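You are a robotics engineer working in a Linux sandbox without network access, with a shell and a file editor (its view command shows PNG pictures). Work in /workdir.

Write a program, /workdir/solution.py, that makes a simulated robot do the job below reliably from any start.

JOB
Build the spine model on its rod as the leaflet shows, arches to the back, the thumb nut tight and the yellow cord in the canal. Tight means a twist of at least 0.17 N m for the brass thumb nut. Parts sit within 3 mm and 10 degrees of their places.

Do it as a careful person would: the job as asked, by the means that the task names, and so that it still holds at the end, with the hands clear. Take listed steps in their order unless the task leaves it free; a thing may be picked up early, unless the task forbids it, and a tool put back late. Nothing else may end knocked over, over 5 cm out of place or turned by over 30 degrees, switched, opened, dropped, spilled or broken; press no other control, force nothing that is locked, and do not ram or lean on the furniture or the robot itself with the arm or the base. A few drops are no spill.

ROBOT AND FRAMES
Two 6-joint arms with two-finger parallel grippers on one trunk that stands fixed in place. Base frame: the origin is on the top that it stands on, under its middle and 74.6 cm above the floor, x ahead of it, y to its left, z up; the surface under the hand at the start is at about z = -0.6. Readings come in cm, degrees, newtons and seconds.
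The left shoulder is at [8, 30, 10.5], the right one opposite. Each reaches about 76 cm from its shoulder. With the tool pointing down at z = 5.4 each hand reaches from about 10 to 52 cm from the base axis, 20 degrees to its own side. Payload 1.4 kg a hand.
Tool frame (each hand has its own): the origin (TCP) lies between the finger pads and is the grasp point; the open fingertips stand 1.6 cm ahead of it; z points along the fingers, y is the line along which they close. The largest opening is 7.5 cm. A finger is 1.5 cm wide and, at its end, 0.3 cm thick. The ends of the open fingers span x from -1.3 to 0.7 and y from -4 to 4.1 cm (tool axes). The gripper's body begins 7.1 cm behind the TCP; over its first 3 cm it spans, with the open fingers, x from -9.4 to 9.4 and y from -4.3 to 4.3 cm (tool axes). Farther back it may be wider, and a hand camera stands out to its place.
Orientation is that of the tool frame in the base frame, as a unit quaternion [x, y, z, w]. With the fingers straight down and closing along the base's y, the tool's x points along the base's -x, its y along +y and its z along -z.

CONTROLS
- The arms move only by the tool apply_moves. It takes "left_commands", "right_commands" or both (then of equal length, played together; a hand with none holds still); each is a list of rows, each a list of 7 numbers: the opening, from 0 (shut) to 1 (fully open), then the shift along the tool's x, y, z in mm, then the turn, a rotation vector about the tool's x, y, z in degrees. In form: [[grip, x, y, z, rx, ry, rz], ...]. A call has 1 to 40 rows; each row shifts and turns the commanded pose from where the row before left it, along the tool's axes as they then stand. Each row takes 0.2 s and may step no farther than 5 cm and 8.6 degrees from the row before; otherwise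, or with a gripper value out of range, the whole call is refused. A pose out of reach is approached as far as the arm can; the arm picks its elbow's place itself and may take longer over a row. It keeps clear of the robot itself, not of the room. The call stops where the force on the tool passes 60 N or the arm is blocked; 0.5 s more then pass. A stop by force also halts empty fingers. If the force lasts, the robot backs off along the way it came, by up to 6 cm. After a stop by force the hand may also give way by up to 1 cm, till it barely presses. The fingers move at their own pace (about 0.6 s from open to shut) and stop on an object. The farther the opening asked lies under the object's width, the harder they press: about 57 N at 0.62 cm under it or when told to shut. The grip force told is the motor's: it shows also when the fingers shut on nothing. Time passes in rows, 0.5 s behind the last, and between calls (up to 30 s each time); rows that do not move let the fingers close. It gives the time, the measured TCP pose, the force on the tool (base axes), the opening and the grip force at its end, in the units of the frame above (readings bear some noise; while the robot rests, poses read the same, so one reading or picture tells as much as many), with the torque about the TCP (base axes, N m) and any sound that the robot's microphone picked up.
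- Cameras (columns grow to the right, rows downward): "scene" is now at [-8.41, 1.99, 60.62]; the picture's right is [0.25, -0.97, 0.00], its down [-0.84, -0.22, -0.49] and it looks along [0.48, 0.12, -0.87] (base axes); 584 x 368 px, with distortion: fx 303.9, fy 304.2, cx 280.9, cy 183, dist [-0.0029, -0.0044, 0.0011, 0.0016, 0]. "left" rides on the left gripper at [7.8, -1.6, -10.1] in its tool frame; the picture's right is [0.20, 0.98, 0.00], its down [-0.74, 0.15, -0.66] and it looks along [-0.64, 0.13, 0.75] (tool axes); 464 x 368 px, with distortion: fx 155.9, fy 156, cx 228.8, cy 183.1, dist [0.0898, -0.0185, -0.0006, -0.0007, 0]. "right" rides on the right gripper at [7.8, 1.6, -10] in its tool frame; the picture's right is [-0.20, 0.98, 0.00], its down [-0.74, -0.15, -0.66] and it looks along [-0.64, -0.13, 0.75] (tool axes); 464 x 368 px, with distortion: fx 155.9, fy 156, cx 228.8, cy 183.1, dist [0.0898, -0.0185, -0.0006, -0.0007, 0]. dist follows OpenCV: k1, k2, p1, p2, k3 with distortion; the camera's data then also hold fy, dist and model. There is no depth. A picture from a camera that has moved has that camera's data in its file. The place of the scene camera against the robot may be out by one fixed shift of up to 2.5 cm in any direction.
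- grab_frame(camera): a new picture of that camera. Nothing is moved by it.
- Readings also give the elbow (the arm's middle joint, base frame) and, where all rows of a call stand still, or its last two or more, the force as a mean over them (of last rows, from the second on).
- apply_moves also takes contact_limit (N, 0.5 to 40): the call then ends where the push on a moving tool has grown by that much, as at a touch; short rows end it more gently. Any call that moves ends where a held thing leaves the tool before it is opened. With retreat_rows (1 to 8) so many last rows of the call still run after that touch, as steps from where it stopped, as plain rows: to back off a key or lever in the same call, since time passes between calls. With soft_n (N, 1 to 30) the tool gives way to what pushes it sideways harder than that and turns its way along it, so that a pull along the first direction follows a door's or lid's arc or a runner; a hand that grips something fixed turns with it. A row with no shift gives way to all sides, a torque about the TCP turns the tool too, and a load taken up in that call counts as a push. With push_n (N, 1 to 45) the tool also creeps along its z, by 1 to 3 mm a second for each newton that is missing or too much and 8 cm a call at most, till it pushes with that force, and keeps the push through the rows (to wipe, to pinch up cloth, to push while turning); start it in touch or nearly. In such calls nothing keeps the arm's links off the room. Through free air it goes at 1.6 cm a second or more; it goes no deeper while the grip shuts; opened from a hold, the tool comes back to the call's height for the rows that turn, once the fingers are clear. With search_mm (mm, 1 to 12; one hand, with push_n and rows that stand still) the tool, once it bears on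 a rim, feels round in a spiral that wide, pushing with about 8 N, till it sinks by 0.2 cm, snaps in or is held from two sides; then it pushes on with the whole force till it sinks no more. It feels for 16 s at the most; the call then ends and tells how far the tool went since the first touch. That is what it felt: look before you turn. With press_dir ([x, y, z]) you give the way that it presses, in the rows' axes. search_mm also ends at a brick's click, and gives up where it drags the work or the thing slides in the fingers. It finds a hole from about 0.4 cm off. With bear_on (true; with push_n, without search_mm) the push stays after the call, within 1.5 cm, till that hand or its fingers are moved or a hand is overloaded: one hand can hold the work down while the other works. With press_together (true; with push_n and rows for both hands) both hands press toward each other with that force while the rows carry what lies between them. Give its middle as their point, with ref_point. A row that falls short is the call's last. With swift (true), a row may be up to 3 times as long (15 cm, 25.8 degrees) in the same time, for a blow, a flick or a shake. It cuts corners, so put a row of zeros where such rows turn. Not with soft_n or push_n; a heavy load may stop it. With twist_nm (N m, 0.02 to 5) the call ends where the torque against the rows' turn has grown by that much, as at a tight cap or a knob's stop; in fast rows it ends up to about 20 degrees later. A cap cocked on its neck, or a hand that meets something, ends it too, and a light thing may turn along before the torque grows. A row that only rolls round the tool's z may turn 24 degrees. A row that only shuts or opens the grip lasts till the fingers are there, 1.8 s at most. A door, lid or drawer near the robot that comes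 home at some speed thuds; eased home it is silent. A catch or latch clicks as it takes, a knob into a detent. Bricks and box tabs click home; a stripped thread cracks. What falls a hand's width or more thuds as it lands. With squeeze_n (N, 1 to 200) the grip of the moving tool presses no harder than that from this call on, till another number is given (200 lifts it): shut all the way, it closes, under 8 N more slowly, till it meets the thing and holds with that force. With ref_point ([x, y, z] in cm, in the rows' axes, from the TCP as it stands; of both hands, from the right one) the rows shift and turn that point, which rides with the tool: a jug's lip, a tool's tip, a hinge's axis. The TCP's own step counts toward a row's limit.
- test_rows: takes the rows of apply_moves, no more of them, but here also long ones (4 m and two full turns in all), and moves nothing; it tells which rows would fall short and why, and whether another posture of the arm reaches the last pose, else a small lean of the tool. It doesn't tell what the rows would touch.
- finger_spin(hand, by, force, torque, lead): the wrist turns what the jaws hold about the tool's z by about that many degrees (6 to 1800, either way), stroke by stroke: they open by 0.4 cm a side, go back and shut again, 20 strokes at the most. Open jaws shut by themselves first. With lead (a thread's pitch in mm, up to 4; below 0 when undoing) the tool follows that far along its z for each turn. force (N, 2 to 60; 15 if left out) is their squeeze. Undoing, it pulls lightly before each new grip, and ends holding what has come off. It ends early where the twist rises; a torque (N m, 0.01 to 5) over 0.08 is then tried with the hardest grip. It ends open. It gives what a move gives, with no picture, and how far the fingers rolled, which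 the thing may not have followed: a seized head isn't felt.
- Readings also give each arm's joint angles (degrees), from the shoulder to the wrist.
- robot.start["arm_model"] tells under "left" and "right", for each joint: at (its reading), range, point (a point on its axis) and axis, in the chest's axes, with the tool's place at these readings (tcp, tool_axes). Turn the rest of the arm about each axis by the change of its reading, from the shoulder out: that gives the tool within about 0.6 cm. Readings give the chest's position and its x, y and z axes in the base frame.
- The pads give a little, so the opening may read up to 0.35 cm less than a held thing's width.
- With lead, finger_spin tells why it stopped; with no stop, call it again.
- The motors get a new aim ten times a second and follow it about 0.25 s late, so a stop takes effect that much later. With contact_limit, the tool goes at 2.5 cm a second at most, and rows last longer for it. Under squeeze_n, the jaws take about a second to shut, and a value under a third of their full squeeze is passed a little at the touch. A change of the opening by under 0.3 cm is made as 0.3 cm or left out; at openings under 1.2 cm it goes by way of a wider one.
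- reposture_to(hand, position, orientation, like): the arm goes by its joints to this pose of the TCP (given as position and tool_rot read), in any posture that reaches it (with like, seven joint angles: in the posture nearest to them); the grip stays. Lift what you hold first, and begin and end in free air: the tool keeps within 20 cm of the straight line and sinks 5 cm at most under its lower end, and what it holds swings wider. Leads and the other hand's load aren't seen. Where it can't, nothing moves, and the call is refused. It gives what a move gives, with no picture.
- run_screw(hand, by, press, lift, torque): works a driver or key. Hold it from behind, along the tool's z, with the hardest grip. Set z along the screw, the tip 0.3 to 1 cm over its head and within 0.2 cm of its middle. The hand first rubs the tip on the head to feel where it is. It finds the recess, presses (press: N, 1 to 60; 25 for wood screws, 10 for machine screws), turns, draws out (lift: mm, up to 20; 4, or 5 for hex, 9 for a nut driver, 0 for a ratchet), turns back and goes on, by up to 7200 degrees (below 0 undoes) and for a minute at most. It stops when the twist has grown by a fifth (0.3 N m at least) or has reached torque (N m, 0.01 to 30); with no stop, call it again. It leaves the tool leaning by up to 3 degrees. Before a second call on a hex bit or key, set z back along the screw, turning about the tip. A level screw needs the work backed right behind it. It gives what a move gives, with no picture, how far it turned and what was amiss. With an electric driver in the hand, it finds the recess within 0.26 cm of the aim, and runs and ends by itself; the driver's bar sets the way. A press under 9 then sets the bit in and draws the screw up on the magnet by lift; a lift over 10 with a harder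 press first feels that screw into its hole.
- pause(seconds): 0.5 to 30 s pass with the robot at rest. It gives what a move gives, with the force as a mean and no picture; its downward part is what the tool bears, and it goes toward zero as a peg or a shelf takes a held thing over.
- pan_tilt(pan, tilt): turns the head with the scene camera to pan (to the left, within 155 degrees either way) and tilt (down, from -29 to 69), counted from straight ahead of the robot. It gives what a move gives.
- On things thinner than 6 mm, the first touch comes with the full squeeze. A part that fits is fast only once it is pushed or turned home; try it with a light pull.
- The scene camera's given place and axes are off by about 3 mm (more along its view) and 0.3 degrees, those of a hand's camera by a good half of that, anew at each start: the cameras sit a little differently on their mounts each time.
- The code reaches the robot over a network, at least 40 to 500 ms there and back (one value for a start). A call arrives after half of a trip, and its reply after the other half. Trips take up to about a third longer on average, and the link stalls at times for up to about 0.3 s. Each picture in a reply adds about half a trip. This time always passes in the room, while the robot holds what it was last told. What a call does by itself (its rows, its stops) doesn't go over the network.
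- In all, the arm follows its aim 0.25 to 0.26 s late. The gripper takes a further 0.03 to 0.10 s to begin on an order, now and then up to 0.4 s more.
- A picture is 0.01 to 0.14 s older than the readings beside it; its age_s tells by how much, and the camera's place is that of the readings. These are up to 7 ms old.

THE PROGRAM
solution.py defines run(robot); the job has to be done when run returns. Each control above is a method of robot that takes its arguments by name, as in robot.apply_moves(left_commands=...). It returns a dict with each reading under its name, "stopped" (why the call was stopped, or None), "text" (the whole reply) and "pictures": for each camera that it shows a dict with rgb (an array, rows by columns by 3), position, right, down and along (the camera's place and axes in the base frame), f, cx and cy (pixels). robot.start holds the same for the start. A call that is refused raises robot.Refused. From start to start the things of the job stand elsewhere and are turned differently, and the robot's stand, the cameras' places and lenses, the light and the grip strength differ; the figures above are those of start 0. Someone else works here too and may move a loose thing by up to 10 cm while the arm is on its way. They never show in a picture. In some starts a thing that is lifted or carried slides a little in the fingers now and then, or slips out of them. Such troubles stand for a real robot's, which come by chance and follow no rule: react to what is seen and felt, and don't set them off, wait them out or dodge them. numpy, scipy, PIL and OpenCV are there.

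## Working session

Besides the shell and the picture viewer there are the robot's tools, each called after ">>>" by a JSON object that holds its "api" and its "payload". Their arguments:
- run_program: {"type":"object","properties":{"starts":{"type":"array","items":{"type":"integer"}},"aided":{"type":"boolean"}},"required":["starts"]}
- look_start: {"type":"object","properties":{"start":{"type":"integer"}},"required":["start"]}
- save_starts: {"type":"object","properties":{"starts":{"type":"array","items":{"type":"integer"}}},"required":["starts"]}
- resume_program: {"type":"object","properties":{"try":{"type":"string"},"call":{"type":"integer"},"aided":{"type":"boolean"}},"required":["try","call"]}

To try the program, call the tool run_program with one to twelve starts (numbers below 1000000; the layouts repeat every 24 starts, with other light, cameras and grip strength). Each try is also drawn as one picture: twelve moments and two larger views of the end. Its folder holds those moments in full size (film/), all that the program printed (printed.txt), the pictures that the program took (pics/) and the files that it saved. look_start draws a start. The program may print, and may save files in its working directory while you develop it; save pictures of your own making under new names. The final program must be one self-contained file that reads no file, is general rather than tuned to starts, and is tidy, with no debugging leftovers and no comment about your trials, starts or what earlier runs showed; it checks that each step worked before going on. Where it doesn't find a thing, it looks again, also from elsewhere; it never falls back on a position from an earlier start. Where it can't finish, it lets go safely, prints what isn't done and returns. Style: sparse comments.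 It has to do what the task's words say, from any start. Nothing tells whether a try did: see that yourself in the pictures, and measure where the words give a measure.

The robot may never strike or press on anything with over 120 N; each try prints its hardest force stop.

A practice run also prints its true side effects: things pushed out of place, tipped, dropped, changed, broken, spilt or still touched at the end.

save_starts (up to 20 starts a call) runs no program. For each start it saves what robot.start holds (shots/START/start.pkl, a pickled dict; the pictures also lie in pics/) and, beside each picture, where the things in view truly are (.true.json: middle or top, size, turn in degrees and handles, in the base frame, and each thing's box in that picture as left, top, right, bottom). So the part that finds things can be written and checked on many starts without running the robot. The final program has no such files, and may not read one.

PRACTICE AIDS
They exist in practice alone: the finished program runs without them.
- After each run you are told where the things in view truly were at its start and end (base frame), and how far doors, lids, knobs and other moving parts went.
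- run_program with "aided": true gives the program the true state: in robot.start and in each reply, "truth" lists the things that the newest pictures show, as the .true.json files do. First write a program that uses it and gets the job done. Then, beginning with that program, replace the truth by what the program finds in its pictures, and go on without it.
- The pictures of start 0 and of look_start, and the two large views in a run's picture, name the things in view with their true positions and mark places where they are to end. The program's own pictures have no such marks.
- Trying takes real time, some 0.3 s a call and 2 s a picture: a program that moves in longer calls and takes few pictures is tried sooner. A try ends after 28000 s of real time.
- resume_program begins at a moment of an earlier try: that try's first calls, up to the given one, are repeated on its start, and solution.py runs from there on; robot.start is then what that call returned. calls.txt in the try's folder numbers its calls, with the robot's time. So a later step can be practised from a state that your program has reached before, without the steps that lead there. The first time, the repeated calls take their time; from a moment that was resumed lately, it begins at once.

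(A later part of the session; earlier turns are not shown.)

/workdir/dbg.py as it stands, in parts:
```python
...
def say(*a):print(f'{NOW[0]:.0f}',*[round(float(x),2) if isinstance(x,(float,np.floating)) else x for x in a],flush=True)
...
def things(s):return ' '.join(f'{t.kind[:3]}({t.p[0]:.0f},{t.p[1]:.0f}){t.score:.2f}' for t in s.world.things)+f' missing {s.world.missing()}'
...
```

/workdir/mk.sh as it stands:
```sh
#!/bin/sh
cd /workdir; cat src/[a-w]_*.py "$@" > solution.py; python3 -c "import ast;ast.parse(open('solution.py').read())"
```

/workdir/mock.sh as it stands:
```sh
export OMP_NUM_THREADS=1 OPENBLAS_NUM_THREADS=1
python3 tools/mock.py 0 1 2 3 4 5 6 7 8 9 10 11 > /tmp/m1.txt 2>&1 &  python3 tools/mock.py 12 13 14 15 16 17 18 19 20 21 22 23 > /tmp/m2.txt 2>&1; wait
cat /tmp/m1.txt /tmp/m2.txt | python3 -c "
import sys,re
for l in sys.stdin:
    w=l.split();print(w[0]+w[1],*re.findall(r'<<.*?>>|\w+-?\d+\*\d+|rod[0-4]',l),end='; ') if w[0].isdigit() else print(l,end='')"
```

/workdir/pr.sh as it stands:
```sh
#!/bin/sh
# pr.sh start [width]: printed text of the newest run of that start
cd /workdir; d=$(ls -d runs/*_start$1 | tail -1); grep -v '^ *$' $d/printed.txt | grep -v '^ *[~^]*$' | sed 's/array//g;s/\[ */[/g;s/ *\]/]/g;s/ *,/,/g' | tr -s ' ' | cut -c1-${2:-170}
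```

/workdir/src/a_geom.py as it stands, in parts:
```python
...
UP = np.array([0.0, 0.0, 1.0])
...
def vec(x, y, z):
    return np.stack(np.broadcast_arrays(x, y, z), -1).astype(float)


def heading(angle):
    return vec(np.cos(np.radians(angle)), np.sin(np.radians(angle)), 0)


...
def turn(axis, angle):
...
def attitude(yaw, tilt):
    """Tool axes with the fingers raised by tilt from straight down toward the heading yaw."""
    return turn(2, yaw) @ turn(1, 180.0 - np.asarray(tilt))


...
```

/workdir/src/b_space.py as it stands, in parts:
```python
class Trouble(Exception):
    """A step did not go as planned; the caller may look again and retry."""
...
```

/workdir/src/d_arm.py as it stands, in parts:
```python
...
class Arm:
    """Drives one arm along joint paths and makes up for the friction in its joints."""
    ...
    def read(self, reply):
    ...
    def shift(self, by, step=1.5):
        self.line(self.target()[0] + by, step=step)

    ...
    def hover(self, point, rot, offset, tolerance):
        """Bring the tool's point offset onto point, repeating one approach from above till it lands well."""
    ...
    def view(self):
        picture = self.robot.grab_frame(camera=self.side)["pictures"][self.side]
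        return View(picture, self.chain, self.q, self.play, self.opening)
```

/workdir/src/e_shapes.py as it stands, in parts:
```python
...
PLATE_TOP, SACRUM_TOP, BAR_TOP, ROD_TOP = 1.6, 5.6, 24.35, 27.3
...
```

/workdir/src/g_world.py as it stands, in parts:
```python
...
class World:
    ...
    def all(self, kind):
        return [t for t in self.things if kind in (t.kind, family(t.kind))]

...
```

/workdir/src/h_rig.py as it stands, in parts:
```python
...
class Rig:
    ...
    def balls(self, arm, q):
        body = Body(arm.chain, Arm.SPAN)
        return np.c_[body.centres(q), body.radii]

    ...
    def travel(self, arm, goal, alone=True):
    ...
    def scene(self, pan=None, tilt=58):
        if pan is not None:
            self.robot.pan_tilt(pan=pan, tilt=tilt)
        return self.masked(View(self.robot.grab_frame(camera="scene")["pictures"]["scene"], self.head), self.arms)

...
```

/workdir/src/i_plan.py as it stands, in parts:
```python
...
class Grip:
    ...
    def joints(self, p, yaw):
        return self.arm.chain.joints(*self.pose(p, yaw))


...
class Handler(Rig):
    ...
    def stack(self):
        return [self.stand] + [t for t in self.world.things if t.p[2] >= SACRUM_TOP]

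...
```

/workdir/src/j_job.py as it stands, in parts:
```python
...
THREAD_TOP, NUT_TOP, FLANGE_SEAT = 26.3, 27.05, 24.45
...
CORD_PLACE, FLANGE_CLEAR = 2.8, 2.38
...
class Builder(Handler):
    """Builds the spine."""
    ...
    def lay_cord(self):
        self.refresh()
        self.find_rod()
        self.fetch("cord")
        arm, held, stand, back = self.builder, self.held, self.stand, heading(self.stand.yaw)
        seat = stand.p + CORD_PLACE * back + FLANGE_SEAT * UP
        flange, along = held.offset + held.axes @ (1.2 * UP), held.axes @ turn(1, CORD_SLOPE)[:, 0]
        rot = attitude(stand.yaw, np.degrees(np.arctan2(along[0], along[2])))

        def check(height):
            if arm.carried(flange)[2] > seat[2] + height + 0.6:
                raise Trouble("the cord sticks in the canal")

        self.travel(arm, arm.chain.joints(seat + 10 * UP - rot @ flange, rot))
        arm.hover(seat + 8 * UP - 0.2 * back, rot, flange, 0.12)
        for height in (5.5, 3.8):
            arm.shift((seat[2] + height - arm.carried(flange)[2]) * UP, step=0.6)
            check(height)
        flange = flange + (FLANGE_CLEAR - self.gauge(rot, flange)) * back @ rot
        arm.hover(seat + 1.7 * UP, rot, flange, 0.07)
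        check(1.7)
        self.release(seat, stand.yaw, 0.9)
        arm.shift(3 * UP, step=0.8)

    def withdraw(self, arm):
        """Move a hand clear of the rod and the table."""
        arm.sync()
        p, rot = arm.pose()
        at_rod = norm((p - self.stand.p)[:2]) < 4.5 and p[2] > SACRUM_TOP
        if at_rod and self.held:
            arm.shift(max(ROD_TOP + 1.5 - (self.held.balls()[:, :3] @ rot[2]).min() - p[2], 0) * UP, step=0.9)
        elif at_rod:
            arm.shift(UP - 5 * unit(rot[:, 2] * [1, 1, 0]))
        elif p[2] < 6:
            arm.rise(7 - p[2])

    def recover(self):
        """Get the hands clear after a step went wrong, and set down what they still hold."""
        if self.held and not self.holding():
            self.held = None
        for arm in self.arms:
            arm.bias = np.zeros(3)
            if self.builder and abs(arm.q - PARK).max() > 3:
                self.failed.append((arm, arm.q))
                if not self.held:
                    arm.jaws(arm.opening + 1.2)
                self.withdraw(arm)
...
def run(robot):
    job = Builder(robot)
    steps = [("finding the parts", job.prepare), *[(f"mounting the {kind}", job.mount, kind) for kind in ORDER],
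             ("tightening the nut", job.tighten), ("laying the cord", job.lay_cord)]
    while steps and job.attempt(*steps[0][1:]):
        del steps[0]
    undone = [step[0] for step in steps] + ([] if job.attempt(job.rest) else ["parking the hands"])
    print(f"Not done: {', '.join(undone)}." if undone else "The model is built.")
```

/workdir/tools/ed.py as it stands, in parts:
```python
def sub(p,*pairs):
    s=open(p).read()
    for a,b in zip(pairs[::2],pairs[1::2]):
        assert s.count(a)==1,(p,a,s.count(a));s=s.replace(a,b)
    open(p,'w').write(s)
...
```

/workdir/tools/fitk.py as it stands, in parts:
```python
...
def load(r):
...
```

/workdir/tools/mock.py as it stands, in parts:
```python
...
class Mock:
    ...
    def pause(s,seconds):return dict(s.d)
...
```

```bash
cd /workdir && cat dbg.py x6.py x7.py tools/sum.py; ls runs | tail -30
```

```text
import pickle,time,traceback
np.set_printoptions(suppress=True,precision=2,linewidth=220)
PICS=[];TRUTH=[];MOV=[];NOW=[0];JOB=[]
def say(*a):print(f'{NOW[0]:.0f}',*[round(float(x),2) if isinstance(x,(float,np.floating)) else x for x in a],flush=True)
class Spy:
    def __init__(s,r):s.r=r;s.start=r.start;s.Refused=r.Refused;s.n=0;TRUTH.append((0,r.start.get('truth') or []))
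    def __getattr__(s,k):
        def call(**kw):
            s.n+=1;d=getattr(s.r,k)(**kw);NOW[0]=d.get('clock',NOW[0])
            if d.get('truth') and k=='grab_frame':TRUTH.append((NOW[0],d['truth']))
            d['yaws']=[next((t['yaw'] for t in d.get('truth') or [] if n in t['name']),np.nan) for n in('nut','purple')]
            if k!='grab_frame':
                MOV.append((s.n,k,kw,{a:b for a,b in d.items() if a not in('pictures','text','truth')}))
                extra=[l for l in d['text'].split('\n') if l and not l.startswith(('clock','left_','right_','chest','head','left joints','right joints'))]
                if extra and k=='apply_moves' or d['stopped']:say('  !!',s.n,d['stopped'],extra)
            return d
        return call
_view=View.__init__
def _v(s,picture,owner,q=None,play=0.0,opening=0.0):
    _view(s,picture,owner,q,play,opening);j=JOB[0];s.index=len(PICS)
    PICS.append(dict(pic=dict(picture,rgb=cv2.imencode('.png',picture['rgb'])[1]),side='scene' if q is None else 'left' if owner.mirror>0 else 'right',q=q,play=play,opening=opening,t=NOW[0],qs=[a.q for a in j.arms],cal=owner.cal.copy()))
View.__init__=_v
def true(kind,p):
    c=[t for t in TRUTH[-1][1] if kind in t['name'].split() and 'holder' not in t['name']]
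    if c:t=min(c,key=lambda t:norm(t['centre']-p));return np.array(t['centre']),t['yaw'],t.get('tilt')
def save(j):pickle.dump(dict(cals=[o.cal for o in j.calibration.owners],things=[vars(t) for t in j.world.things],middle=j.world.middle,yaw=j.world.yaw,top=j.top,mids=[a.middle for a in j.arms],builder=j.builder and j.builder.side,n=j.robot.n),open(f'S{j.robot.n}.pkl','wb'))
def hook(cls,name,after=None,before=None):
    f=getattr(cls,name)
    def g(s,*a,**k):
        if before:before(s,*a)
        r=f(s,*a,**k)
        if after:after(s,r,*a)
        return r
    setattr(cls,name,g)
def things(s):return ' '.join(f'{t.kind[:3]}({t.p[0]:.0f},{t.p[1]:.0f}){t.score:.2f}' for t in s.world.things)+f' missing {s.world.missing()}'
hook(Rig,'__init__',lambda s,r,*a:JOB.append(s))
hook(Rig,'survey',lambda s,r:say('survey',things(s)))
hook(Rig,'calibrate',lambda s,r,*a:say('cal',r*156,len(s.calibration.pairs),len(s.calibration.marks),*[a.middle[1] for a in s.arms]))
hook(Rig,'explore',lambda s,r:say('explored',things(s)),lambda s:say('explore',s.world.missing()))
hook(Builder,'prepare',lambda s,r:say('prepared',s.builder.side,s.stand.p,s.stand.yaw,things(s)))
hook(Handler,'inspect',lambda s,r,t,g,a:say(' look',len(PICS)-1,t.kind,r,t.p[:2],(t.p-s._p)[:2],t.yaw,t.score,true(t.kind,t.p)),lambda s,t,*a:setattr(s,'_p',t.p))
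hook(Handler,'pick',lambda s,r,t,g:say(' pick',t.kind,g.arm.side,g.twist,g.tilt,'open',g.arm.opening,'off',s.held.offset-g.pose(t.p,t.yaw)[1].T@(t.p-g.pose(t.p,t.yaw)[0])))
hook(Handler,'put',lambda s,r,p,y:say(' put',p[:2],y))
hook(Arm,'hover',lambda s,r,p,rot,off,tol:say('  hover',s.robot.n-s._n,'at',(s.carried(off)-JOB[0].stand.p)@turn(2,JOB[0].stand.yaw),'err',p-s.carried(off),'bias',s.bias),lambda s,*a:setattr(s,'_n',s.robot.n))
hook(Builder,'slide',lambda s,r,z:say('  seat',(s.builder.carried(s.held.offset)-s.stand.p)@turn(2,s.stand.yaw),s.top,s.builder.reply[s.builder.side+'_ft_force']))
for _n in('mount','tighten','lay_cord'):hook(Builder,_n,None,lambda s,*a,n=_n:(say('==',n,*a,'call',s.robot.n),save(s)))
_run=run
def main(robot):_run(robot)
def run(robot):
    try:main(Spy(robot))
    except Exception:print(traceback.format_exc())
    say('end',time.process_time())
    pickle.dump(dict(pics=PICS,truth=TRUTH,mov=MOV,start={k:v for k,v in robot.start.items() if k!='pictures'}),open('D.pkl','wb'));print(' '*3000)

_loc=locate
def locate(v,m,g,*a):
    r=_loc(v,m,g,*a)
    if a==(11,):say('  track',g.kind,g.p[:2],r.p[:2],r.score)
    if a==(11,32) and r.score>.6 and (norm(r.p-g.p)>.8 or abs(r.yaw-g.yaw)>2):say('  stand',(r.p-g.p)[:2],r.yaw-g.yaw,r.score)
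    return r
hook(Builder,'find_rod',lambda s,r:say('rod',s.stand.p,s.stand.p-s._p),lambda s:setattr(s,'_p',s.stand.p.copy()))
hook(Builder,'snug',lambda s,r,*a:say('snug',max(r)))
hook(Builder,'probe',lambda s,r,p,rot,off,*a:say('  probe',r,(p-s.stand.p)@turn(2,s.stand.yaw),(s.builder.carried(off)-s.stand.p)@turn(2,s.stand.yaw)))
hook(Builder,'gauge',lambda s,r,*a:say('gauge',r))
def after(s,r,*a):
    s.builder.view()
    if not a:say('final',*[(t['name'][:9],t['centre'],t['yaw'],t.get('tilt')) for t in TRUTH[-1][1] if any(n in t['name'] for n in('cord model','nut','purple'))])
hook(Builder,'mount',after);hook(Builder,'lay_cord',after)
def traced(n):
    f=getattr(Builder,n)
    def g(s,*a):
        try:return f(s,*a)
        except Trouble:raise
        except Exception:print(traceback.format_exc());raise
    setattr(Builder,n,g)
for _n in('prepare','mount','tighten','lay_cord','recover','rest'):traced(_n)
def go(j):
    arm,nut=j.builder,j.world.all('nut')[0];grip=Grip(arm,'nut',0,55,floor=0.25);yaw=bearing(nut.p-arm.chain.base)
    def tr():
        T=arm.reply.get('truth') or j.robot.grab_frame(camera=arm.side)['truth']
        return [next((t['yaw'] for t in T if k in t['name']),None) for k in('nut','purple')]
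    tw=j.twist;L=[]
    def twist():
        t=tw();L.append((t,bearing(arm.pose()[1][:,2]),*tr(),arm.opening));return t
    j.twist=twist
    def show(n):print(n,'f%.2f'%L[0][0],L[0][2:4],*['%d/%d/%d'%(100*(l[0]-L[0][0]),L[0][1]-l[1],wrap(L[0][2]-l[2])) for l in L[1:]],L[-1][3],flush=True);L.clear()
    print(tr())
    for k in range(4):j.snug(grip,yaw);show(k)
    j.wind(grip,yaw);j.grasp_nut(grip);arm.view();j.scene();print([t for t in TRUTH[-1][1] if 'nut' in t['name']],arm.pose());arm.jaws(grip.opening)
def tell(j):
    j.builder.view();T={t['name']:t for t in TRUTH[-1][1]};c,n=T.get('spinal cord model'),T.get('brass thumb nut')
    if c:say('   true',(np.array(c['centre'])-[37.95,-6.8,25.4])@turn(2,7.3)+26.35*UP,c['tilt'],c['yaw'],c['foot_top_z'])
def go(j):
    c=j.world.all('cord')[0];c.p=vec(27.41,-31.45,0);c.yaw=180;j.builder.middle[1]=-.055;j.stand.p=vec(38.4,-7.03,0);j.stand.yaw=7.6
    j.check_stand=j.find_rod=lambda:0
    hook(Handler,'release',lambda s,*a:tell(s),lambda s,*a:tell(s))
    g=j.gauge
    def gauge(*a):
        r=g(*a);a[1][1]-=LAT;return r
    j.gauge=gauge;j.lay_cord();j.robot.pause(seconds=10);tell(j)
LAT=0.3
import sys,glob,re,numpy as np,ast
for n in sys.argv[1:]:
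    d=sorted(glob.glob(f'/workdir/runs/*_start{n}'))[-1];out=[];pr=0
    for l in open(d+'/printed.txt'):
        w=l.split()
        if len(w)<2:continue
        if w[1]=='probe':pr+=1;continue
        if w[1] in('==','gauge') and pr:out.append(f'p{pr}');pr=0
        if w[1]=='==':out.append('|'+(w[3] if w[2]=='mount' else w[2])[:3])
        elif w[1]=='track':out.append(f'TRACK{w[2][:3]}{w[-1]}')
        elif w[1]=='put':out.append('put')
        elif w[1]=='look' and w[4]=='False':out.append(f'LOOK{w[2]}@{w[0]}')
        elif w[1]=='explore':out.append('EXPL'+''.join(w[2:])+'@'+w[0])
        elif w[1] in('snug','gauge'):out.append(w[1]+w[2])
        elif w[1]=='!!' and 'torque grew' not in l:out.append('\n   '+' '.join(w)[:150]+'\n  ')
        elif not w[0].isdigit():out.append('\n   '+l.strip()[:130]+'\n  ')
        elif w[1]=='final':
            T={k[:2]:(np.array(c),y,t) for k,c,y,t in map(ast.literal_eval,re.findall(r"\(.*?\)",l))}
            if 'sp' in T and 'pu' in T:
                a=np.radians(T['pu'][1]+90);e=T['sp'][0]-T['pu'][0];out.append('cord(%.2f,%.2f,%.2f)%d'%(e[0]*np.cos(a)+e[1]*np.sin(a)+.05,e[1]*np.cos(a)-e[0]*np.sin(a),e[2]+1.65,T['sp'][2]))
        elif w[1]=='end':out.append('end@'+w[0])
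    print(n,' '.join(out))
029_start49
030_start49
031_start49
032_start49
033_start49
034_start49
035_start49
036_start52
036_start53
036_start54
036_start58
037_start64
037_start66
037_start68
037_start70
037_start76
037_start82
038_start103
038_start104
038_start112
038_start114
038_start96
038_start98
039_start112
040_start105
040_start108
040_start109
040_start110
040_start127
040_start138
```

```bash
cd /workdir && ls runs/040_start127 | tr '\n' ' '; echo; python3 tools/sum.py 112 96 98 104 138 127 108 109 110 76 82 68 70 53 54 | grep -o 'cord(.*\|^[0-9]* ' | tr '\n' ' '; echo; for n in 127 108 138; do ./pr.sh $n 400 | tail -4; done; cat src/e_shapes.py | head -75
```

```text
D.pkl S122.pkl S142.pkl S180.pkl S214.pkl S249.pkl S283.pkl S320.pkl S339.pkl S358.pkl S378.pkl S414.pkl S425.pkl S458.pkl S480.pkl S51.pkl S705.pkl S86.pkl calls.txt film film.png pics printed.txt solution.py 
112                  96      cord(0.07,-0.10,-0.05)2      98      cord(0.15,0.10,-0.05)3      104  cord(-0.02,0.29,-0.05)4      138              cord(0.15,0.01,-0.05)3      127      cord(0.01,-0.40,-0.05)6      108  cord(0.01,-0.40,-0.05)6      109          cord(-0.19,0.27,-0.05)3      110  cord(-0.09,-0.28,-0.05)4      76      cord(0.05,0.20,-0.05)2      82          cord(0.02,0.20,0.05)3      68      cord(-0.02,-0.29,-0.05)6      70                                      cord(0.06,0.32,-0.05)4      53              cord(0.16,-0.09,-0.05)3      54  cord(0.02,0.20,0.05)4      
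1258 hover 3 at [2.75 -0.02 26.22] err [0.04 0.03 -0.07] bias [0.1 0.03 0.12]
1261 final ('purple ti', [40.2, -18.2, 22.7], -84.0, 0) ('spinal co', [40.2, -18.6, 21.0], 106.0, 6) ('brass thu', [37.4, -18.6, 25.4], -152.0, 0)
The model is built.
1263 end 105.32
1202 hover 1 at [2.81 -0.03 26.12] err [-0.01 0.03 0.03] bias [0.1 -0.01 -0.07]
1205 final ('purple ti', [35.5, 21.9, 23.1], -84.0, 0) ('spinal co', [35.5, 21.5, 21.4], 99.0, 6) ('brass thu', [32.7, 21.5, 25.7], 31.0, 0)
The model is built.
1207 end 154.21
1496 hover 5 at [2.74 -0.02 26.16] err [0.06 0.01 -0.01] bias [0.01 0.14 0.11]
1499 final ('purple ti', [38.0, -18.8, 23.5], -94.0, 0) ('spinal co', [38.1, -18.8, 21.8], 76.0, 3) ('brass thu', [35.2, -18.6, 26.2], -175.0, 0)
The model is built.
1501 end 249.23


TABLE, TOP, SIDE, HOLE, EXTRA, TIP, UNKNOWN = range(7)
BONE = np.array([205, 192, 168])
TIPS = {"red": (185, 60, 35), "orange": (195, 105, 30), "yellow": (195, 155, 40),
        "green": (40, 130, 70), "blue": (40, 100, 185), "purple": (125, 75, 165)}
# width, depth and height of the body, and the span of the side processes
VERTEBRAE = {"red": (5.03, 3.6, 2.55, 8.6), "orange": (4.84, 3.5, 2.52, 8.8), "yellow": (4.64, 3.35, 2.46, 9.3),
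             "green": (4.44, 3.2, 2.4, 8.4), "blue": (4.24, 3.1, 2.35, 7.6), "purple": (4.05, 2.95, 2.2, 5.6)}
CANAL = 2.7
PLATE_TOP, SACRUM_TOP, BAR_TOP, ROD_TOP = 1.6, 5.6, 24.35, 27.3
CORD_SLOPE = 9.0


def oval(depth, width, z, power=2.0, x=0.0):
    ray = heading(np.arange(0, 360, 9.0))
    return ray / (abs(ray) ** power).sum(1, keepdims=True) ** (1 / power) * [depth / 2, width / 2, 0] + [x, 0, z]


def prism(depth, width, low, high, power=2.0, x=0.0, paints=(SIDE, TOP)):
    top = oval(depth, width, high, power, x)
    return [(np.vstack([top, oval(depth, width, low, power, x)]), paints[0]), (top, paints[1])]


def blob(radius, *centres):
    ball = unit(np.array([v for v in itertools.product((-1.0, 0, 1), repeat=3) if any(v)]))
    return np.vstack([radius * ball + centre for centre in centres])


class Shape:
    """A thing as convex solids in painting order; x points to its back, the origin lies under its hole."""

    def __init__(self, solids, colours, blocks, width=0.0, height=0.0, period=360):
        self.solids, self.blocks = solids, np.array(blocks, float)
        self.colours = np.array([(80, 100, 85), *colours], float)
        self.width, self.height, self.period = width, height, period
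        self.points = np.vstack([points for points, _ in solids])
        self.radius = norm(self.points[:, :2]).max()


def vertebra(width, depth, height, span, tip):
    z = height / 2
    half = [(0.42, 0.6, [(1.2, 1.25, 0.6), (3.2, 1.2, 0.5)]), (0.36, 0.9, [(3.3, 1.1, 0.4), (3.95, 0, 0.4)]),
            (0.45, 0.1, [(3.7, 1.95, 0.4)]), (0.38, 0.1, [(2.5, 1.5, 0.25), (2.95, span / 2 - 0.4, 0.25)])]
    arch = [(blob(r, *np.multiply(ridge, [1, y, 1]) + z * UP), drop) for r, drop, ridge in half for y in (-1, 1)]
    side, top = prism(depth, width, 0, height, 2.4)
    solids = [side, (oval(2, 2, 0.4, x=CANAL), SIDE), *[(np.vstack([p, p - drop * UP]), SIDE) for p, drop in arch],
              (blob(0.42, (4.7, 0, z - 0.3), (4.7, 0, z + 0.2), (6.7, 0, z - 0.3), (6.7, 0, z)), TIP),
              *[(p, EXTRA) for p, _ in arch], top, (oval(0.72, 1.02, height, 20), HOLE)]
    blocks = [block((0, 0), height, half=(0.2, (width - depth) / 2 + 0.2), radius=depth / 2 - 0.2),
              block((3.2, 0), z + 0.9, half=(0.4, 1.7), radius=0.7),
              block((2.85, 0), z + 0.6, half=(0, span / 2 - 0.5), radius=0.5),
              block((5.6, 0), z + 0.6, half=(1.2, 0), radius=0.45)]
    return Shape(solids, [BONE, BONE * 0.45, BONE * 0.25, BONE * 0.92, tip], blocks, width, height)


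def ring(depth, width, height, hole, colours):
    flat = depth < width
    solids = prism(depth, width, 0, height, 2.4 if flat else 2) + [(oval(*hole, height, 20 if flat else 2), HOLE)]
    blocks = [block((0, 0), height, half=(0, (width - depth) / 2), radius=depth / 2)]
    return Shape(solids, colours, blocks, width, height, 180 if flat else 0)


def cord():
    """It lies on its flange and its tip; x points to the tip and the origin lies under the flange."""
    def piece(*rings):
        return np.vstack([oval(size, size, along) for along, size in rings])

    flange, shaft, knob = piece((-0.15, 2.4), (0.15, 2.4)), piece((0.2, 1.1), (5.5, 0.95), (7.0, 0.25)), piece((-2.15, 1.25), (-0.2, 1.25))
    lit = [(points[-points[:, 0] > 0.6 * abs(points[:, 1])], TOP) for points in (shaft, knob)]
    solids = [(points @ turn(1, 90 + CORD_SLOPE).T + 1.2 * UP, label) for points, label in [(shaft, SIDE), (knob, SIDE), (flange, HOLE), *lit]]
    blocks = [block((3.4, 0), 1.5, half=(3.2, 0), radius=0.5), block((0, 0), 2.4, half=(0, 0.9), radius=0.3),
              block((-0.8, 0), 2.2, half=(0.7, 0), radius=0.7)]
    return Shape(solids, [(190, 170, 100), (110, 90, 40), (130, 105, 45)], blocks, 1.3, 1.2)
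```

```bash
cd /workdir && cat > tools/endst.py <<'E'
import sys,glob,pickle,numpy as np
for n in sys.argv[1:]:
    d=sorted(glob.glob(f'/workdir/runs/*_start{n}'))[-1];D=pickle.load(open(d+'/D.pkl','rb'))
    last={}
    for t,L in D['truth']:
        for x in L:last[x['name']]=(t,x)
    def g(k):return next((v for a,v in last.items() if k in a),None)
    st=g('stand');nut=g('nut');c=g('cord model')
    ys=[g(k+' ti')[1]['yaw']+90 for k in('red','orange','yellow','green','blue','purple')]
    sy=st[1]['yaw'] if st else np.nan
    sy=(sy+45)%90-45
    e=np.array(c[1]['centre'])-nut[1]['centre'];a=np.radians(sy)
    print(n,'stand',sy,'@',int(st[0]) if st else None,'vert',np.round(np.array(ys)-sy).astype(int),'cord %.2f %.2f'%(e[0]*np.cos(a)+e[1]*np.sin(a),e[1]*np.cos(a)-e[0]*np.sin(a)),c[1]['tilt'],c[1]['yaw'],c[1]['centre'])
E
python3 tools/endst.py 96 98 104 138 127 108 109 110 76 82 68 70 53 54
```

```text
96 stand -12.0 @ 1188 vert [0 1 0 1 1 2] cord 2.86 -0.00 2 69.0 [40.5, 10.5, 21.4]
98 stand 3.0 @ 1372 vert [ 0 -2 -1 -2 -2 -3] cord 2.90 -0.05 3 82.0 [33.9, -9.8, 21.1]
104 stand -13.0 @ 1211 vert [1 1 1 0 0 0] cord 2.70 0.32 4 89.0 [38.1, 10.6, 21.3]
138 stand -4.0 @ 1498 vert [-2 -2 -2 -2  0  0] cord 2.91 0.00 3 76.0 [38.1, -18.8, 21.8]
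127 stand 6.0 @ 1261 vert [ 0 -1 -1 -1 -1  0] cord 2.78 -0.29 6 106.0 [40.2, -18.6, 21.0]
108 stand 4.0 @ 1204 vert [-1  0  1  0  1  2] cord 2.79 -0.20 6 99.0 [35.5, 21.5, 21.4]
109 stand -9.0 @ 1520 vert [ 0  1 -1  0  0  0] cord 2.58 0.31 3 92.0 [36.8, 15.1, 21.9]
110 stand 8.0 @ 1164 vert [0 1 0 0 1 0] cord 2.69 -0.28 4 103.0 [39.9, -17.8, 21.3]
76 stand 0.0 @ 1330 vert [ 0  0  0 -1  1  0] cord 2.80 0.20 2 134.0 [37.3, 21.0, 21.9]
82 stand -9.0 @ 1189 vert [ 0  0  0 -1 -2  0] cord 2.80 0.24 3 71.0 [36.2, 14.7, 21.8]
68 stand 10.0 @ 1137 vert [ 0 -1  0  0  2  3] cord 2.81 -0.19 6 67.0 [37.2, -11.9, 21.1]
70 stand -15.0 @ 1493 vert [-1  0  0  0  0 -1] cord 2.81 0.34 4 179.0 [39.1, 9.4, 21.8]
53 stand -7.0 @ 1281 vert [0 1 1 2 1 3] cord 3.00 0.17 3 -88.0 [37.3, 13.8, 21.5]
54 stand -7.0 @ 1180 vert [-1 -1 -1 -2 -3 -3] cord 2.82 0.04 4 93.0 [39.4, 17.3, 21.5]
```

```bash
cd /workdir && cat src/g_world.py src/h_rig.py
```

```text
STOCK = {"stand": 1, "leaflet": 1, "holder": 1, "vertebra": 6, "nut": 1, "cord": 1, "disc": 6, "collar": 1}
FIXTURES, SMALL = ("stand", "leaflet", "holder"), ("nut", "cord", "disc", "collar")
TABLE_SIZE = np.array([80, 120])
SURE = 0.7


def table_pose(view):
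    """The middle and the yaw of the rectangle that covers most of the green top."""
    image, valid, points = overhead(view, gripper_free(view), vec(35, 0, 0), 100, 1.0)
    green, points = np.log(image[valid > 0] + 10) @ [-0.6, 1, -0.4], points[valid > 0]
    level = 0.4 * np.median(green[norm(points - [25, 0, 0]) < 20]) + 0.6 * np.percentile(green, 30)
    fits = []
    for yaw in np.arange(-45, 45, 1.5):
        cells = np.histogram2d(*(points[green > level] @ turn(2, yaw)).T[:2], np.arange(-120.5, 121))[0]
        covered = cv2.GaussianBlur(cv2.blur(cells, (TABLE_SIZE[::-1] + 1).tolist()), (0, 0), 2)
        fits.append((covered.max(), yaw, np.unravel_index(covered.argmax(), covered.shape)))
    _, yaw, (x, y) = max(fits)
    return turn(2, yaw) @ vec(x - 120, y - 120, 0), yaw


def shows(view, mask, thing):
    eye = view.p - thing.p
    if unit(eye)[2] < 0.45 or norm(eye) / view.matrix[0, 0] > 0.3 + 0.01 * thing.shape.radius:
        return False
    pixels = view.project(thing.placed(thing.shape.points))[None].astype(np.float32)
    return cv2.remap(mask, pixels, None, cv2.INTER_NEAREST).mean() > (0.7 if thing.kind in FIXTURES else 0.92)


def hue(colour):
    return bearing(colour @ np.array([[1, 0], [-0.5, 0.866], [-0.5, -0.866]]))


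class World:
    """What is known to lie on the table."""

    def __init__(self, view):
        self.middle, self.yaw = table_pose(view)
        self.things, self.refuted = [], []

    def all(self, kind):
        return [t for t in self.things if kind in (t.kind, family(t.kind))]

    def parts(self):
        return [t for t in self.things if t.kind not in FIXTURES and t.p[2] < SACRUM_TOP / 2]

    def missing(self):
        return [kind for kind, count in STOCK.items() if len(self.all(kind)) < count]

    def lacking(self):
        return [kind for kind in self.missing() if kind not in FIXTURES]

    def inset(self, points):
        """How far inside the table's edge the points lie."""
        return (TABLE_SIZE / 2 - abs((points - self.middle) @ turn(2, self.yaw))[..., :2]).min(-1)

    def blocks(self, *skip):
        return [b for t in self.things if t not in skip for b in t.blocks()]

    def obstacles(self, *skip):
        left = heading(self.yaw + 90)
        return self.blocks(*skip) + [block(self.middle - 112 * left, 99, self.yaw, (99, 50)),
                                     block(self.middle + 120 * left, 15, self.yaw, (99, 50))]

    def mask(self, view, *skip):
        key = np.array(self.blocks(*skip)).tobytes()
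        if key not in view.masks:
            view.masks = dict(list(view.masks.items())[-2:])
            view.masks[key] = open_pixels(view, [t for t in self.things if t not in skip])
        return view.masks[key]

    def mask_for(self, view, thing):
        """Where nothing can hide the thing; of the parts, only the cord can lie on a disc."""
        if thing.kind in FIXTURES:
            return self.mask(view, *[t for t in self.things if t.p[2] < SACRUM_TOP])
        return self.mask(view, *[t for t in self.parts() if (t.kind, thing.kind) != ("cord", "disc")])

    def seeds(self, view, mask, kind):
        """The places on the table that stand out most in the thing's own colour."""
        shape, cell = SHAPES[kind], 0.5
        image, valid, points = overhead(view, mask, self.middle + shape.height * UP, 150, cell)
        rays = view.p - points
        valid = (valid > 0) & (self.inset(points) > 1) & (unit(rays)[..., 2] > 0.35) & (norm(rays) < 0.45 * view.matrix[0, 0])
        if not valid.any():
            return []
        table = np.median(image[valid], 0)
        image[~valid] = table
        ground = table if kind in FIXTURES else cv2.medianBlur(image.astype(np.uint8), 31)
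        likeness = ((image - ground) @ OPPONENT) @ unit((shape.colours[TOP] - shape.colours[TABLE]) @ OPPONENT)
        likeness = cv2.GaussianBlur(likeness, (0, 0), min(0.25 * shape.width, 4) / cell + 0.5) * valid
        peaks = (likeness == ndimage.maximum_filter(likeness, int(shape.radius / cell) + 5)) & (likeness > 4)
        return points[peaks][np.argsort(-likeness[peaks])[:4 if kind in FIXTURES else 2 * STOCK[kind] + 6]] * [1, 1, 0]

    def candidates(self, view, kind):
        mask = self.mask(view, *self.things if kind == "leaflet" else ())
        radius = {"stand": 8, "leaflet": 20, "cord": 4}.get(kind, 0.6 * SHAPES[kind].width)
        for p in self.seeds(view, self.mask(view), kind):
            thing = locate(view, mask, Thing(kind, p, self.yaw), radius, 32 if kind in ("stand", "leaflet") else 180)
            if thing.score > 0.45:
                thing = identify(view, mask, thing, 3) if kind == "vertebra" else thing
                thing.score -= max(0.55 - unit(view.p - thing.p)[2], 0)
                yield thing

    def taken(self, found, *skip):
        """Whether another thing of its family is known to lie there."""
        return any(norm(t.p - found.p) < 2.6 for t in self.all(family(found.kind)) if t not in skip)

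    def seek(self, views, kind, least):
        found = [list(self.candidates(view, kind)) for view in views]

        def backing(thing):
            return sum(sorted(max([t.score for t in seen if norm(t.p - thing.p) < 3], default=0) for seen in found)[-3:])

        for thing in sorted(itertools.chain(*found), key=lambda t: -t.score - 0.2 * backing(t)):
            doubt = 0.1 * sum(family(t.kind) == kind and norm(t.p - thing.p) < 4 for t in self.refuted)
            blocks = self.blocks(*[t for t in self.things if {t.kind, kind} == {"cord", "disc"}])
            apart = block_distance(thing.p, blocks + views[0].robot[0]) > (3 if kind in FIXTURES else -0.4)
            if kind in self.missing() and thing.score > least + doubt and apart and not self.taken(thing):
                good, shown = self.sightings(views, thing, 2)
                if len(good) >= 0.4 * shown or kind in FIXTURES:
                    self.things.append(thing)

    def search(self, views, least=0.62):
        """Look for the missing things in these pictures, the large ones and the sure fits first."""
        for kind in self.missing():
            self.seek(views, kind, SURE if kind in SMALL else least)
        for kind in self.missing():
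            if kind in SMALL and least < SURE:
                self.seek(views, kind, least)
        self.name_vertebrae()

    def sightings(self, views, thing, radius):
        """The good fits of a thing in the pictures that should show it, and the number of these pictures."""
        masks = [self.mask_for(view, thing) for view in views]
        fits = [(v, locate(v, mask, thing, radius, 16)) for v, mask in zip(views, masks) if shows(v, mask, thing)]
        return [(view, fit) for view, fit in fits if fit.score > 0.55], len(fits)

    def review(self, views, radius):
        """Place each thing by all the pictures that should show it; drop a part where most of them don't."""
        sightings = []
        for thing in list(self.things):
            good, shown = self.sightings(views, thing, radius)
            if len(good) <= 0.39 * shown and thing.kind not in FIXTURES:
                self.things.remove(thing)
            elif good:
                weights = [(t.score - 0.5) * (v.matrix[0, 0] * v.p[2] / norm(v.p - t.p) ** 2) ** 2 for v, t in good]
                for name in ("p", "yaw", "score", "colours"):
                    setattr(thing, name, np.average([getattr(t, name) for _, t in good], 0, weights))
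                sightings.append(good)
                if self.taken(thing, thing):
                    self.things.remove(thing)
        self.name_vertebrae()
        return sightings

    def revise(self, views):
        """Forget the doubtful parts and look for them anew."""
        self.review(views, 1.0)
        self.things = [t for t in self.things if t.kind in FIXTURES or t.score > SURE]
        self.search(views)

    def track(self, view):
        """Follow the parts that this picture shows to have been moved."""
        for thing in self.parts():
            mask = self.mask_for(view, thing)
            if shows(view, mask, thing) and locate(view, mask, thing, 1.5, 16).score < 0.5:
                found = locate(view, self.mask(view, thing), thing, 11)
                if found.score > SURE and not self.taken(found, thing):
                    thing.p, thing.yaw = found.p, found.yaw

    def drop(self, thing):
        self.things.remove(thing)
        self.refuted.append(thing)

    def name_vertebrae(self):
        bones = [t for t in self.parts() if family(t.kind) == "vertebra"]
        names = [name for name in TIPS if all(t in bones for t in self.all(name))]
        misfit = np.zeros((len(bones), len(names)))
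        for row, bone in zip(misfit, bones):
            tip = bone.colours[TIP] * BONE / np.maximum(bone.colours[EXTRA] + bone.colours[TOP], 20)
            trust = min(np.ptp(tip) / 25, 1) * np.clip(4 * bone.score - 2, 0.2, 1)
            row += [trust * np.log1p((wrap(hue(tip) - hue(TIPS[name])) / 10) ** 2) for name in names]
            if bone.gauged:
                row += [2 * min(((bone.gauged - VERTEBRAE[name][0]) / 0.13) ** 2, 2) for name in names]
        for i, k in zip(*linear_sum_assignment(misfit)):
            bones[i].kind = names[k]


PARK = np.array([0.0, -35, 90, 20, 90, 0])


class Rig:
    """Both arms and the cameras: moves through free air and keeps the world up to date."""

    def __init__(self, robot):
        self.robot, self.head = robot, Head()
        self.arms = [Arm(robot, side) for side in ("left", "right")]
        self.calibration = Calibration([arm.chain for arm in self.arms] + [self.head])
        self.world = self.held = None
        self.failed = []
        self.rng = np.random.default_rng(1)

    def balls(self, arm, q):
        body = Body(arm.chain, Arm.SPAN)
        return np.c_[body.centres(q), body.radii]

    def other(self, arm):
        return self.arms[arm is self.arms[0]]

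    def gaps(self, arm, q, blocks, opening=Arm.SPAN):
        """Clearance at each posture, with the other arm parked."""
        gaps, possible = np.full(q.shape[:-1], -9.0), arm.chain.room(q) > 2
        if possible.any():
            gaps[possible] = Body(arm.chain, opening).clearance(q[possible], blocks, self.balls(self.other(arm), PARK))
        return gaps

    def mistrust(self, arm, q):
        return sum(8.0 * (abs(q - bad).max(-1) < 14) for owner, bad in self.failed if owner is arm)

    def travel(self, arm, goal, alone=True):
        other = self.other(arm)
        if alone:
            self.park(other)
        load = self.held.balls() if self.held and self.held.grip.arm is arm else None
        body, others = Body(arm.chain, max(arm.opening, arm.grip * Arm.SPAN), load), self.balls(other, other.q)
        blocks = [b for b in self.world.obstacles() if b[-1] > 2.7]
        ends = np.array([arm.goal, goal])

        def gap(q):
            return np.minimum(body.clearance(q, blocks, others), body.height(q) - 2.0)

        def free(q):
            return gap(q) > np.minimum(margin, (at_ends + margin / 30 * abs(q[:, None] - ends).max(-1)).min(-1))

        at_ends = gap(ends) - 0.3
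        for margin in (2.5, 1.0):
            corners = route(arm.chain, *ends, free)
            if corners:
                return arm.swing(corners)
        raise Trouble("no free way for the arm")

    def park(self, arm):
        if abs(arm.q - PARK).max() > 3:
            self.travel(arm, PARK, alone=False)

    def rest(self):
        for arm in self.arms:
            self.park(arm)

    def fold(self, arm):
        """Draw the hand in over its own base and raise it, before anything is known of the table."""
        arm.sync()
        yaw = bearing(arm.pose()[0] - arm.chain.base)
        near = arm.chain.base * [1, 1, 0] + 20 * heading(yaw)
        arm.swing([arm.chain.joints(near + z * UP, attitude(yaw, tilt)) for z, tilt in ((16, 0), (32, 55))] + [PARK])

    def masked(self, view, arms):
        balls = np.vstack([self.balls(arm, arm.q) for arm in arms])
        view.robot = frame_blocks(arms[0].chain, 12.0), balls * [1, 1, 1, 1.25]
        return view

    def scene(self, pan=None, tilt=58):
        if pan is not None:
            self.robot.pan_tilt(pan=pan, tilt=tilt)
        return self.masked(View(self.robot.grab_frame(camera="scene")["pictures"]["scene"], self.head), self.arms)

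    def shot(self, arm, q):
        if not self.held:
            arm.grip = 1.0
        self.travel(arm, q)
        return self.masked(arm.view(), [self.other(arm)])

    def tour(self, arm, postures):
        views, left = [], list(postures)
        while left:
            try:
                views.append(self.shot(arm, left.pop(int(abs(left - arm.q).max(1).argmin()))))
            except Trouble as trouble:
                print(f"A view is left out: {trouble}")
        return views

    def lookouts(self, arm, count, low, high):
        """Random free postures: bearing toward the other arm, reach, height, turn, tilt and lean."""
        way, reach, z, yaw, tilt, lean = self.rng.uniform(low, high, (count, 6)).T
        way = -arm.chain.mirror * way
        p = arm.chain.base * [1, 1, 0] + heading(way) * reach[:, None] + np.outer(z, UP)
        q = arm.chain.joints(p, attitude(way + yaw, tilt) @ turn(0, lean))
        return q[(self.gaps(arm, q, self.world.obstacles()) > 5) & (Body(arm.chain, Arm.SPAN).height(q) > 9)]

    def survey(self):
        for arm in self.arms:
            self.fold(arm)
        views = [self.scene(pan) for pan in (40, -40, 0)]
        self.world = World(views[-1])
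        self.world.search(views)
        if set(FIXTURES) & set(self.world.missing()):
            views += [self.scene(*way) for way in ((20, 45), (-20, 66), (5, 58))]
            self.world.search(views, 0.55)
        if not self.world.all("stand"):
            raise Trouble("the stand is not in sight")
        return views

    def dance(self, arm, count):
        """Pictures from postures that differ as much as they can."""
        q = self.lookouts(arm, 500, (-20, 20, 11, -75, -10, -20), (65, 45, 26, 75, 50, 20))
        chosen = list(q[:1])
        while len(chosen) < min(count, len(q)):
            chosen.append(q[norm((q[:, None] - chosen) * [1, 1, 1, 1, 1, 0.5]).min(1).argmax()])
        return self.tour(arm, chosen)

    def calibrate(self, views, radii):
        for view in views:
            self.calibration.add(view)
        error = self.calibration.solve()
        for radius in radii:
            self.calibration.mark(self.world.review(self.calibration.views, radius))
            error = self.calibration.solve()
        for arm in self.arms:
            own = [v for v in self.calibration.views if v.owner is arm.chain and v.opening > Arm.SPAN - 0.2]
            arm.middle[1] = finger_middle(own) if own else 0
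        return error

    def hidden(self, eyes, points):
        """Whether something tall stands between the eyes and the points."""
        blocks = [b for b in self.world.blocks() + frame_blocks(self.arms[0].chain) if b[-1] > 2.7]
        return np.min([block_distance(points + t * (eyes - points), blocks) for t in np.linspace(0, 1, 12)], 0) < 1

    def eye(self, arm):
        return np.array([7.8, -1.6 * arm.chain.mirror, -10.05])

    def look(self, arm, thing, near, earlier):
        """A close, steep picture of the thing from a posture like near, along another line than the earlier ones."""
        sights = unit(np.array([(-0.25, 0, 1), (-0.53, 0, 1), (-0.25, 0.55, 1), (-0.25, -0.55, 1)]))
        grid = np.meshgrid(np.arange(0, 360, 15), (-15, 0, 15, 30, 45, 60), range(len(sights)), (17, 20, 25, 32))
        yaw, tilt, sight, distance = (a.ravel() for a in grid)
        rot = attitude(yaw, tilt)
        rays = apply(rot, sights[sight])
        eyes = thing.p + UP - rays * distance[:, None]
        q = arm.chain.joints(eyes - rot @ self.eye(arm), rot)
        good = ((self.gaps(arm, q, self.world.obstacles()) > 1.8) & (Body(arm.chain, Arm.SPAN).height(q) > 3.6)
                & (rays[:, 2] < -0.4))
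        cost = (distance / rays[:, 2] ** 2 + 0.2 * abs(q - near).max(1) + 40 * self.hidden(eyes, thing.p + UP)
                + 10 * abs(sights[sight, 1]) + 3 * self.mistrust(arm, q)
                + sum(60 * (rays @ unit(thing.p - v.p) > 0.88) for v in earlier))
        if not good.any():
            raise Trouble(f"no view of the {thing.kind}")
        arm.sync()
        return self.shot(arm, q[good][cost[good].argmin()])

    def outlooks(self, arm, cells):
        """Many free postures, each with how well it would show each of the cells."""
        q = self.lookouts(arm, 5000, (-115, 15, 12, -110, -30, -30), (115, 60, 34, 110, 45, 30))[:900]
        p, rot = arm.chain.pose(q)
        eyes = p + rot @ self.eye(arm)
        rays = cells - eyes[:, None]
        seen = (apply(unit(rays), rot @ [-0.42, 0, 0.91]) > 0.87) * (unit(rays)[..., 2] < -0.55) * np.minimum(32 / norm(rays), 1) ** 2
        i, k = seen.nonzero()
        seen[i, k] *= ~self.hidden(eyes[i], cells[k])
        return list(zip(seen, itertools.repeat(arm), q))

    def explore(self):
        """Look with the hands at the least seen places on the table till all parts are found."""
        cells = vec(np.arange(-36, 37, 3), np.arange(-57, 58, 3)[:, None], 0.5).reshape(-1, 3)
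        cells = cells @ turn(2, self.world.yaw).T + self.world.middle
        self.rest()
        views, unseen, options = [self.scene()], np.ones(len(cells)), []
        for _ in range(16):
            view = views[-1]
            self.world.search([view], SURE)
            if not self.world.lacking():
                return
            mask = cv2.erode(self.world.mask(view, *self.world.parts()), np.ones((13, 13)), borderValue=0)
            shown = cv2.remap(mask, view.project(cells)[None].astype(np.float32), None, cv2.INTER_NEAREST)[0]
            unseen *= 1 - 0.9 * shown * (unit(view.p - cells)[:, 2] > 0.45)
            options = options or [option for arm in self.arms for option in self.outlooks(arm, cells)]
            seen, arm, q = max(options, key=lambda option: option[0] @ unseen)
            unseen *= 1 - 0.5 * seen
            views += self.tour(arm, [q])
        self.world.search(views, 0.56)
```

```bash
cd /workdir && cat tools/ed.py && python3 - <<'E'
exec(open('tools/ed.py').read())
sub('j_job','''        arm.shift(3 * UP, step=0.8)

''','''        arm.shift(3 * UP, step=0.8)

    def centre_cord(self):
        """Pinch the cord's knob from above, which stands it upright in the middle of the canal."""
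        arm, stand = self.builder, self.stand
        rot, corner = attitude(stand.yaw, 46), vec(0.7, 0, 1.6) + arm.middle
        place = stand.p + (CORD_PLACE + 0.25) * heading(stand.yaw) + (FLANGE_SEAT + 1.2) * UP
        arm.grip = 3.4 / Arm.SPAN
        self.travel(arm, arm.chain.joints(place + 4 * UP - rot @ corner, rot))
        arm.hover(place, rot, corner, 0.07)
        arm.jaws(0, squeeze_n=12)
        width = arm.opening
        arm.jaws(3.4)
        arm.shift(4 * UP, step=0.8)
        if width < 0.7:
            self.world.things.remove(self.world.all("cord")[0])
            raise Trouble("the cord is not in the canal")

    def fit_cord(self):
        if all(t.kind != "cord" for t in self.stack()):
            self.lay_cord()
        self.centre_cord()

''')
sub('j_job','("laying the cord", job.lay_cord)','("fitting the cord", job.fit_cord)')
sub('j_job','''        if at_rod and self.held:
            arm.shift(max(ROD_TOP + 1.5 - (self.held.balls()[:, :3] @ rot[2]).min() - p[2], 0) * UP, step=0.9)
''','''        if at_rod and (self.held or self.top > THREAD_TOP):
            lowest = (self.held.balls()[:, :3] @ rot[2]).min() if self.held else -1.7
            arm.shift(max(ROD_TOP + 1.5 - lowest - p[2], 0) * UP, step=0.9)
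''')
E
sed -i "s/hook(Builder,'lay_cord',after)/hook(Builder,'fit_cord',after)/; s/for _n in('prepare','mount','tighten','lay_cord','recover','rest')/for _n in('prepare','mount','tighten','fit_cord','recover','rest')/; s/for _n in('mount','tighten','lay_cord'):hook/for _n in('mount','tighten','lay_cord','centre_cord'):hook/" dbg.py
cat > x8.py <<'E'
def tell(j,label):
    j.builder.view();j.scene();T={t['name']:t for _,L in TRUTH[-2:] for t in L};c,n=T.get('spinal cord model'),T.get('brass thumb nut')
    sy=[t['yaw'] for _,L in TRUTH for t in L if 'stand' in t['name']]
    if c and n and sy:say('CORD',label,(np.array(c['centre'])-n['centre'])@turn(2,(sy[-1]+45)%90-45),c['tilt'],c['yaw'],j.builder.opening)
_cc=Builder.centre_cord
def cc(j):
    tell(j,'dropped');arm,stand=j.builder,j.stand;jw=arm.jaws
    def jaws(w,**k):
        jw(w,**k)
        if not w:tell(j,' pinched')
    arm.jaws=jaws
    _cc(j);tell(j,'A');j.robot.pause(seconds=20);tell(j,'A+20')
    rot,corner=attitude(stand.yaw,46),vec(0.7,0,1.6)+arm.middle
    place=stand.p+(CORD_PLACE+0.25)*heading(stand.yaw)+(FLANGE_SEAT+1.2)*UP
    arm.hover(place,rot,corner,0.07);arm.jaws(0,squeeze_n=25);arm.shift(0.7*UP,step=.3);tell(j,' lifted');arm.shift(-0.9*UP,step=.2);tell(j,' set')
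    arm.jaws(3.4);arm.shift(4*UP,step=.8);j.robot.pause(seconds=10);tell(j,'B')
Builder.centre_cord=cc
E
./mk.sh; ./mock.sh 2>&1 | tail -26 | cut -c1-120; ./mk.sh dbg.py x8.py
```

```text
def sub(p,*pairs):
    s=open(p).read()
    for a,b in zip(pairs[::2],pairs[1::2]):
        assert s.count(a)==1,(p,a,s.count(a));s=s.replace(a,b)
    open(p,'w').write(s)
def cut(p,a,b,new):
    s=open(p).read();i=s.index(a);j=s.index(b,i) if b else len(s);open(p,'w').write(s[:i]+new+s[j:])
0l; 1r; 2r coR-20*2; 3l; 4l blL36*6; 5l puL0*2; 6l diL36*2; 7r coR36*2; 8l diR0*1 blL12*2; 9l; 10l diL-35*4; 11r; 12l roTraceback (most recent call last):
  File "<stdin>", line 2, in <module>
  File "<string>", line 2, in sub
FileNotFoundError: [Errno 2] No such file or directory: 'j_job'
```

```bash
cd /workdir && python3 - <<'E'
exec(open('tools/ed.py').read())
J='src/j_job.py'
sub(J,'''        arm.shift(3 * UP, step=0.8)

''','''        arm.shift(3 * UP, step=0.8)

    def centre_cord(self):
        """Pinch the cord's knob from above, which stands it upright in the middle of the canal."""
        arm, stand = self.builder, self.stand
        rot, corner = attitude(stand.yaw, 46), vec(0.7, 0, 1.6) + arm.middle
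        place = stand.p + (CORD_PLACE + 0.25) * heading(stand.yaw) + (FLANGE_SEAT + 1.2) * UP
        arm.grip = 3.4 / Arm.SPAN
        self.travel(arm, arm.chain.joints(place + 4 * UP - rot @ corner, rot))
        arm.hover(place, rot, corner, 0.07)
        arm.jaws(0, squeeze_n=12)
        width = arm.opening
        arm.jaws(3.4)
        arm.shift(4 * UP, step=0.8)
        if width < 0.7:
            self.world.things.remove(self.world.all("cord")[0])
            raise Trouble("the cord is not in the canal")

    def fit_cord(self):
        if all(t.kind != "cord" for t in self.stack()):
            self.lay_cord()
        self.centre_cord()

''')
sub(J,'("laying the cord", job.lay_cord)','("fitting the cord", job.fit_cord)')
sub(J,'''        if at_rod and self.held:
            arm.shift(max(ROD_TOP + 1.5 - (self.held.balls()[:, :3] @ rot[2]).min() - p[2], 0) * UP, step=0.9)
''','''        if at_rod and (self.held or self.top > THREAD_TOP):
            lowest = (self.held.balls()[:, :3] @ rot[2]).min() if self.held else -1.7
            arm.shift(max(ROD_TOP + 1.5 - lowest - p[2], 0) * UP, step=0.9)
''')
E
cat mock.sh; ./mk.sh; ./mock.sh 2>&1 | tail -26 | cut -c1-700; ./mk.sh dbg.py x8.py
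```

```text
export OMP_NUM_THREADS=1 OPENBLAS_NUM_THREADS=1
python3 tools/mock.py 0 1 2 3 4 5 6 7 8 9 10 11 > /tmp/m1.txt 2>&1 &  python3 tools/mock.py 12 13 14 15 16 17 18 19 20 21 22 23 > /tmp/m2.txt 2>&1; wait
cat /tmp/m1.txt /tmp/m2.txt | python3 -c "
import sys,re
for l in sys.stdin:
    w=l.split();print(w[0]+w[1],*re.findall(r'<<.*?>>|\w+-?\d+\*\d+|rod[0-4]',l),end='; ') if w[0].isdigit() else print(l,end='')"
0l; 1r; 2r coR-20*2; 3l; 4l blL36*6; 5l puL0*2; 6l diL36*2; 7r coR36*2; 8l diR0*1 blL12*2; 9l; 10l diL-35*4; 11r; 12l rod4 diL0*2 rod4 coR44*4; 13l diR44*2; 14r diR-20*2 nuR51*2; 15r; 16l diL25*2; 17l; 18r; 19l diR0*2; 20r puL0*2; 21l; 22l grL-20*2 diL44*4; 23l diR44*2; 
```

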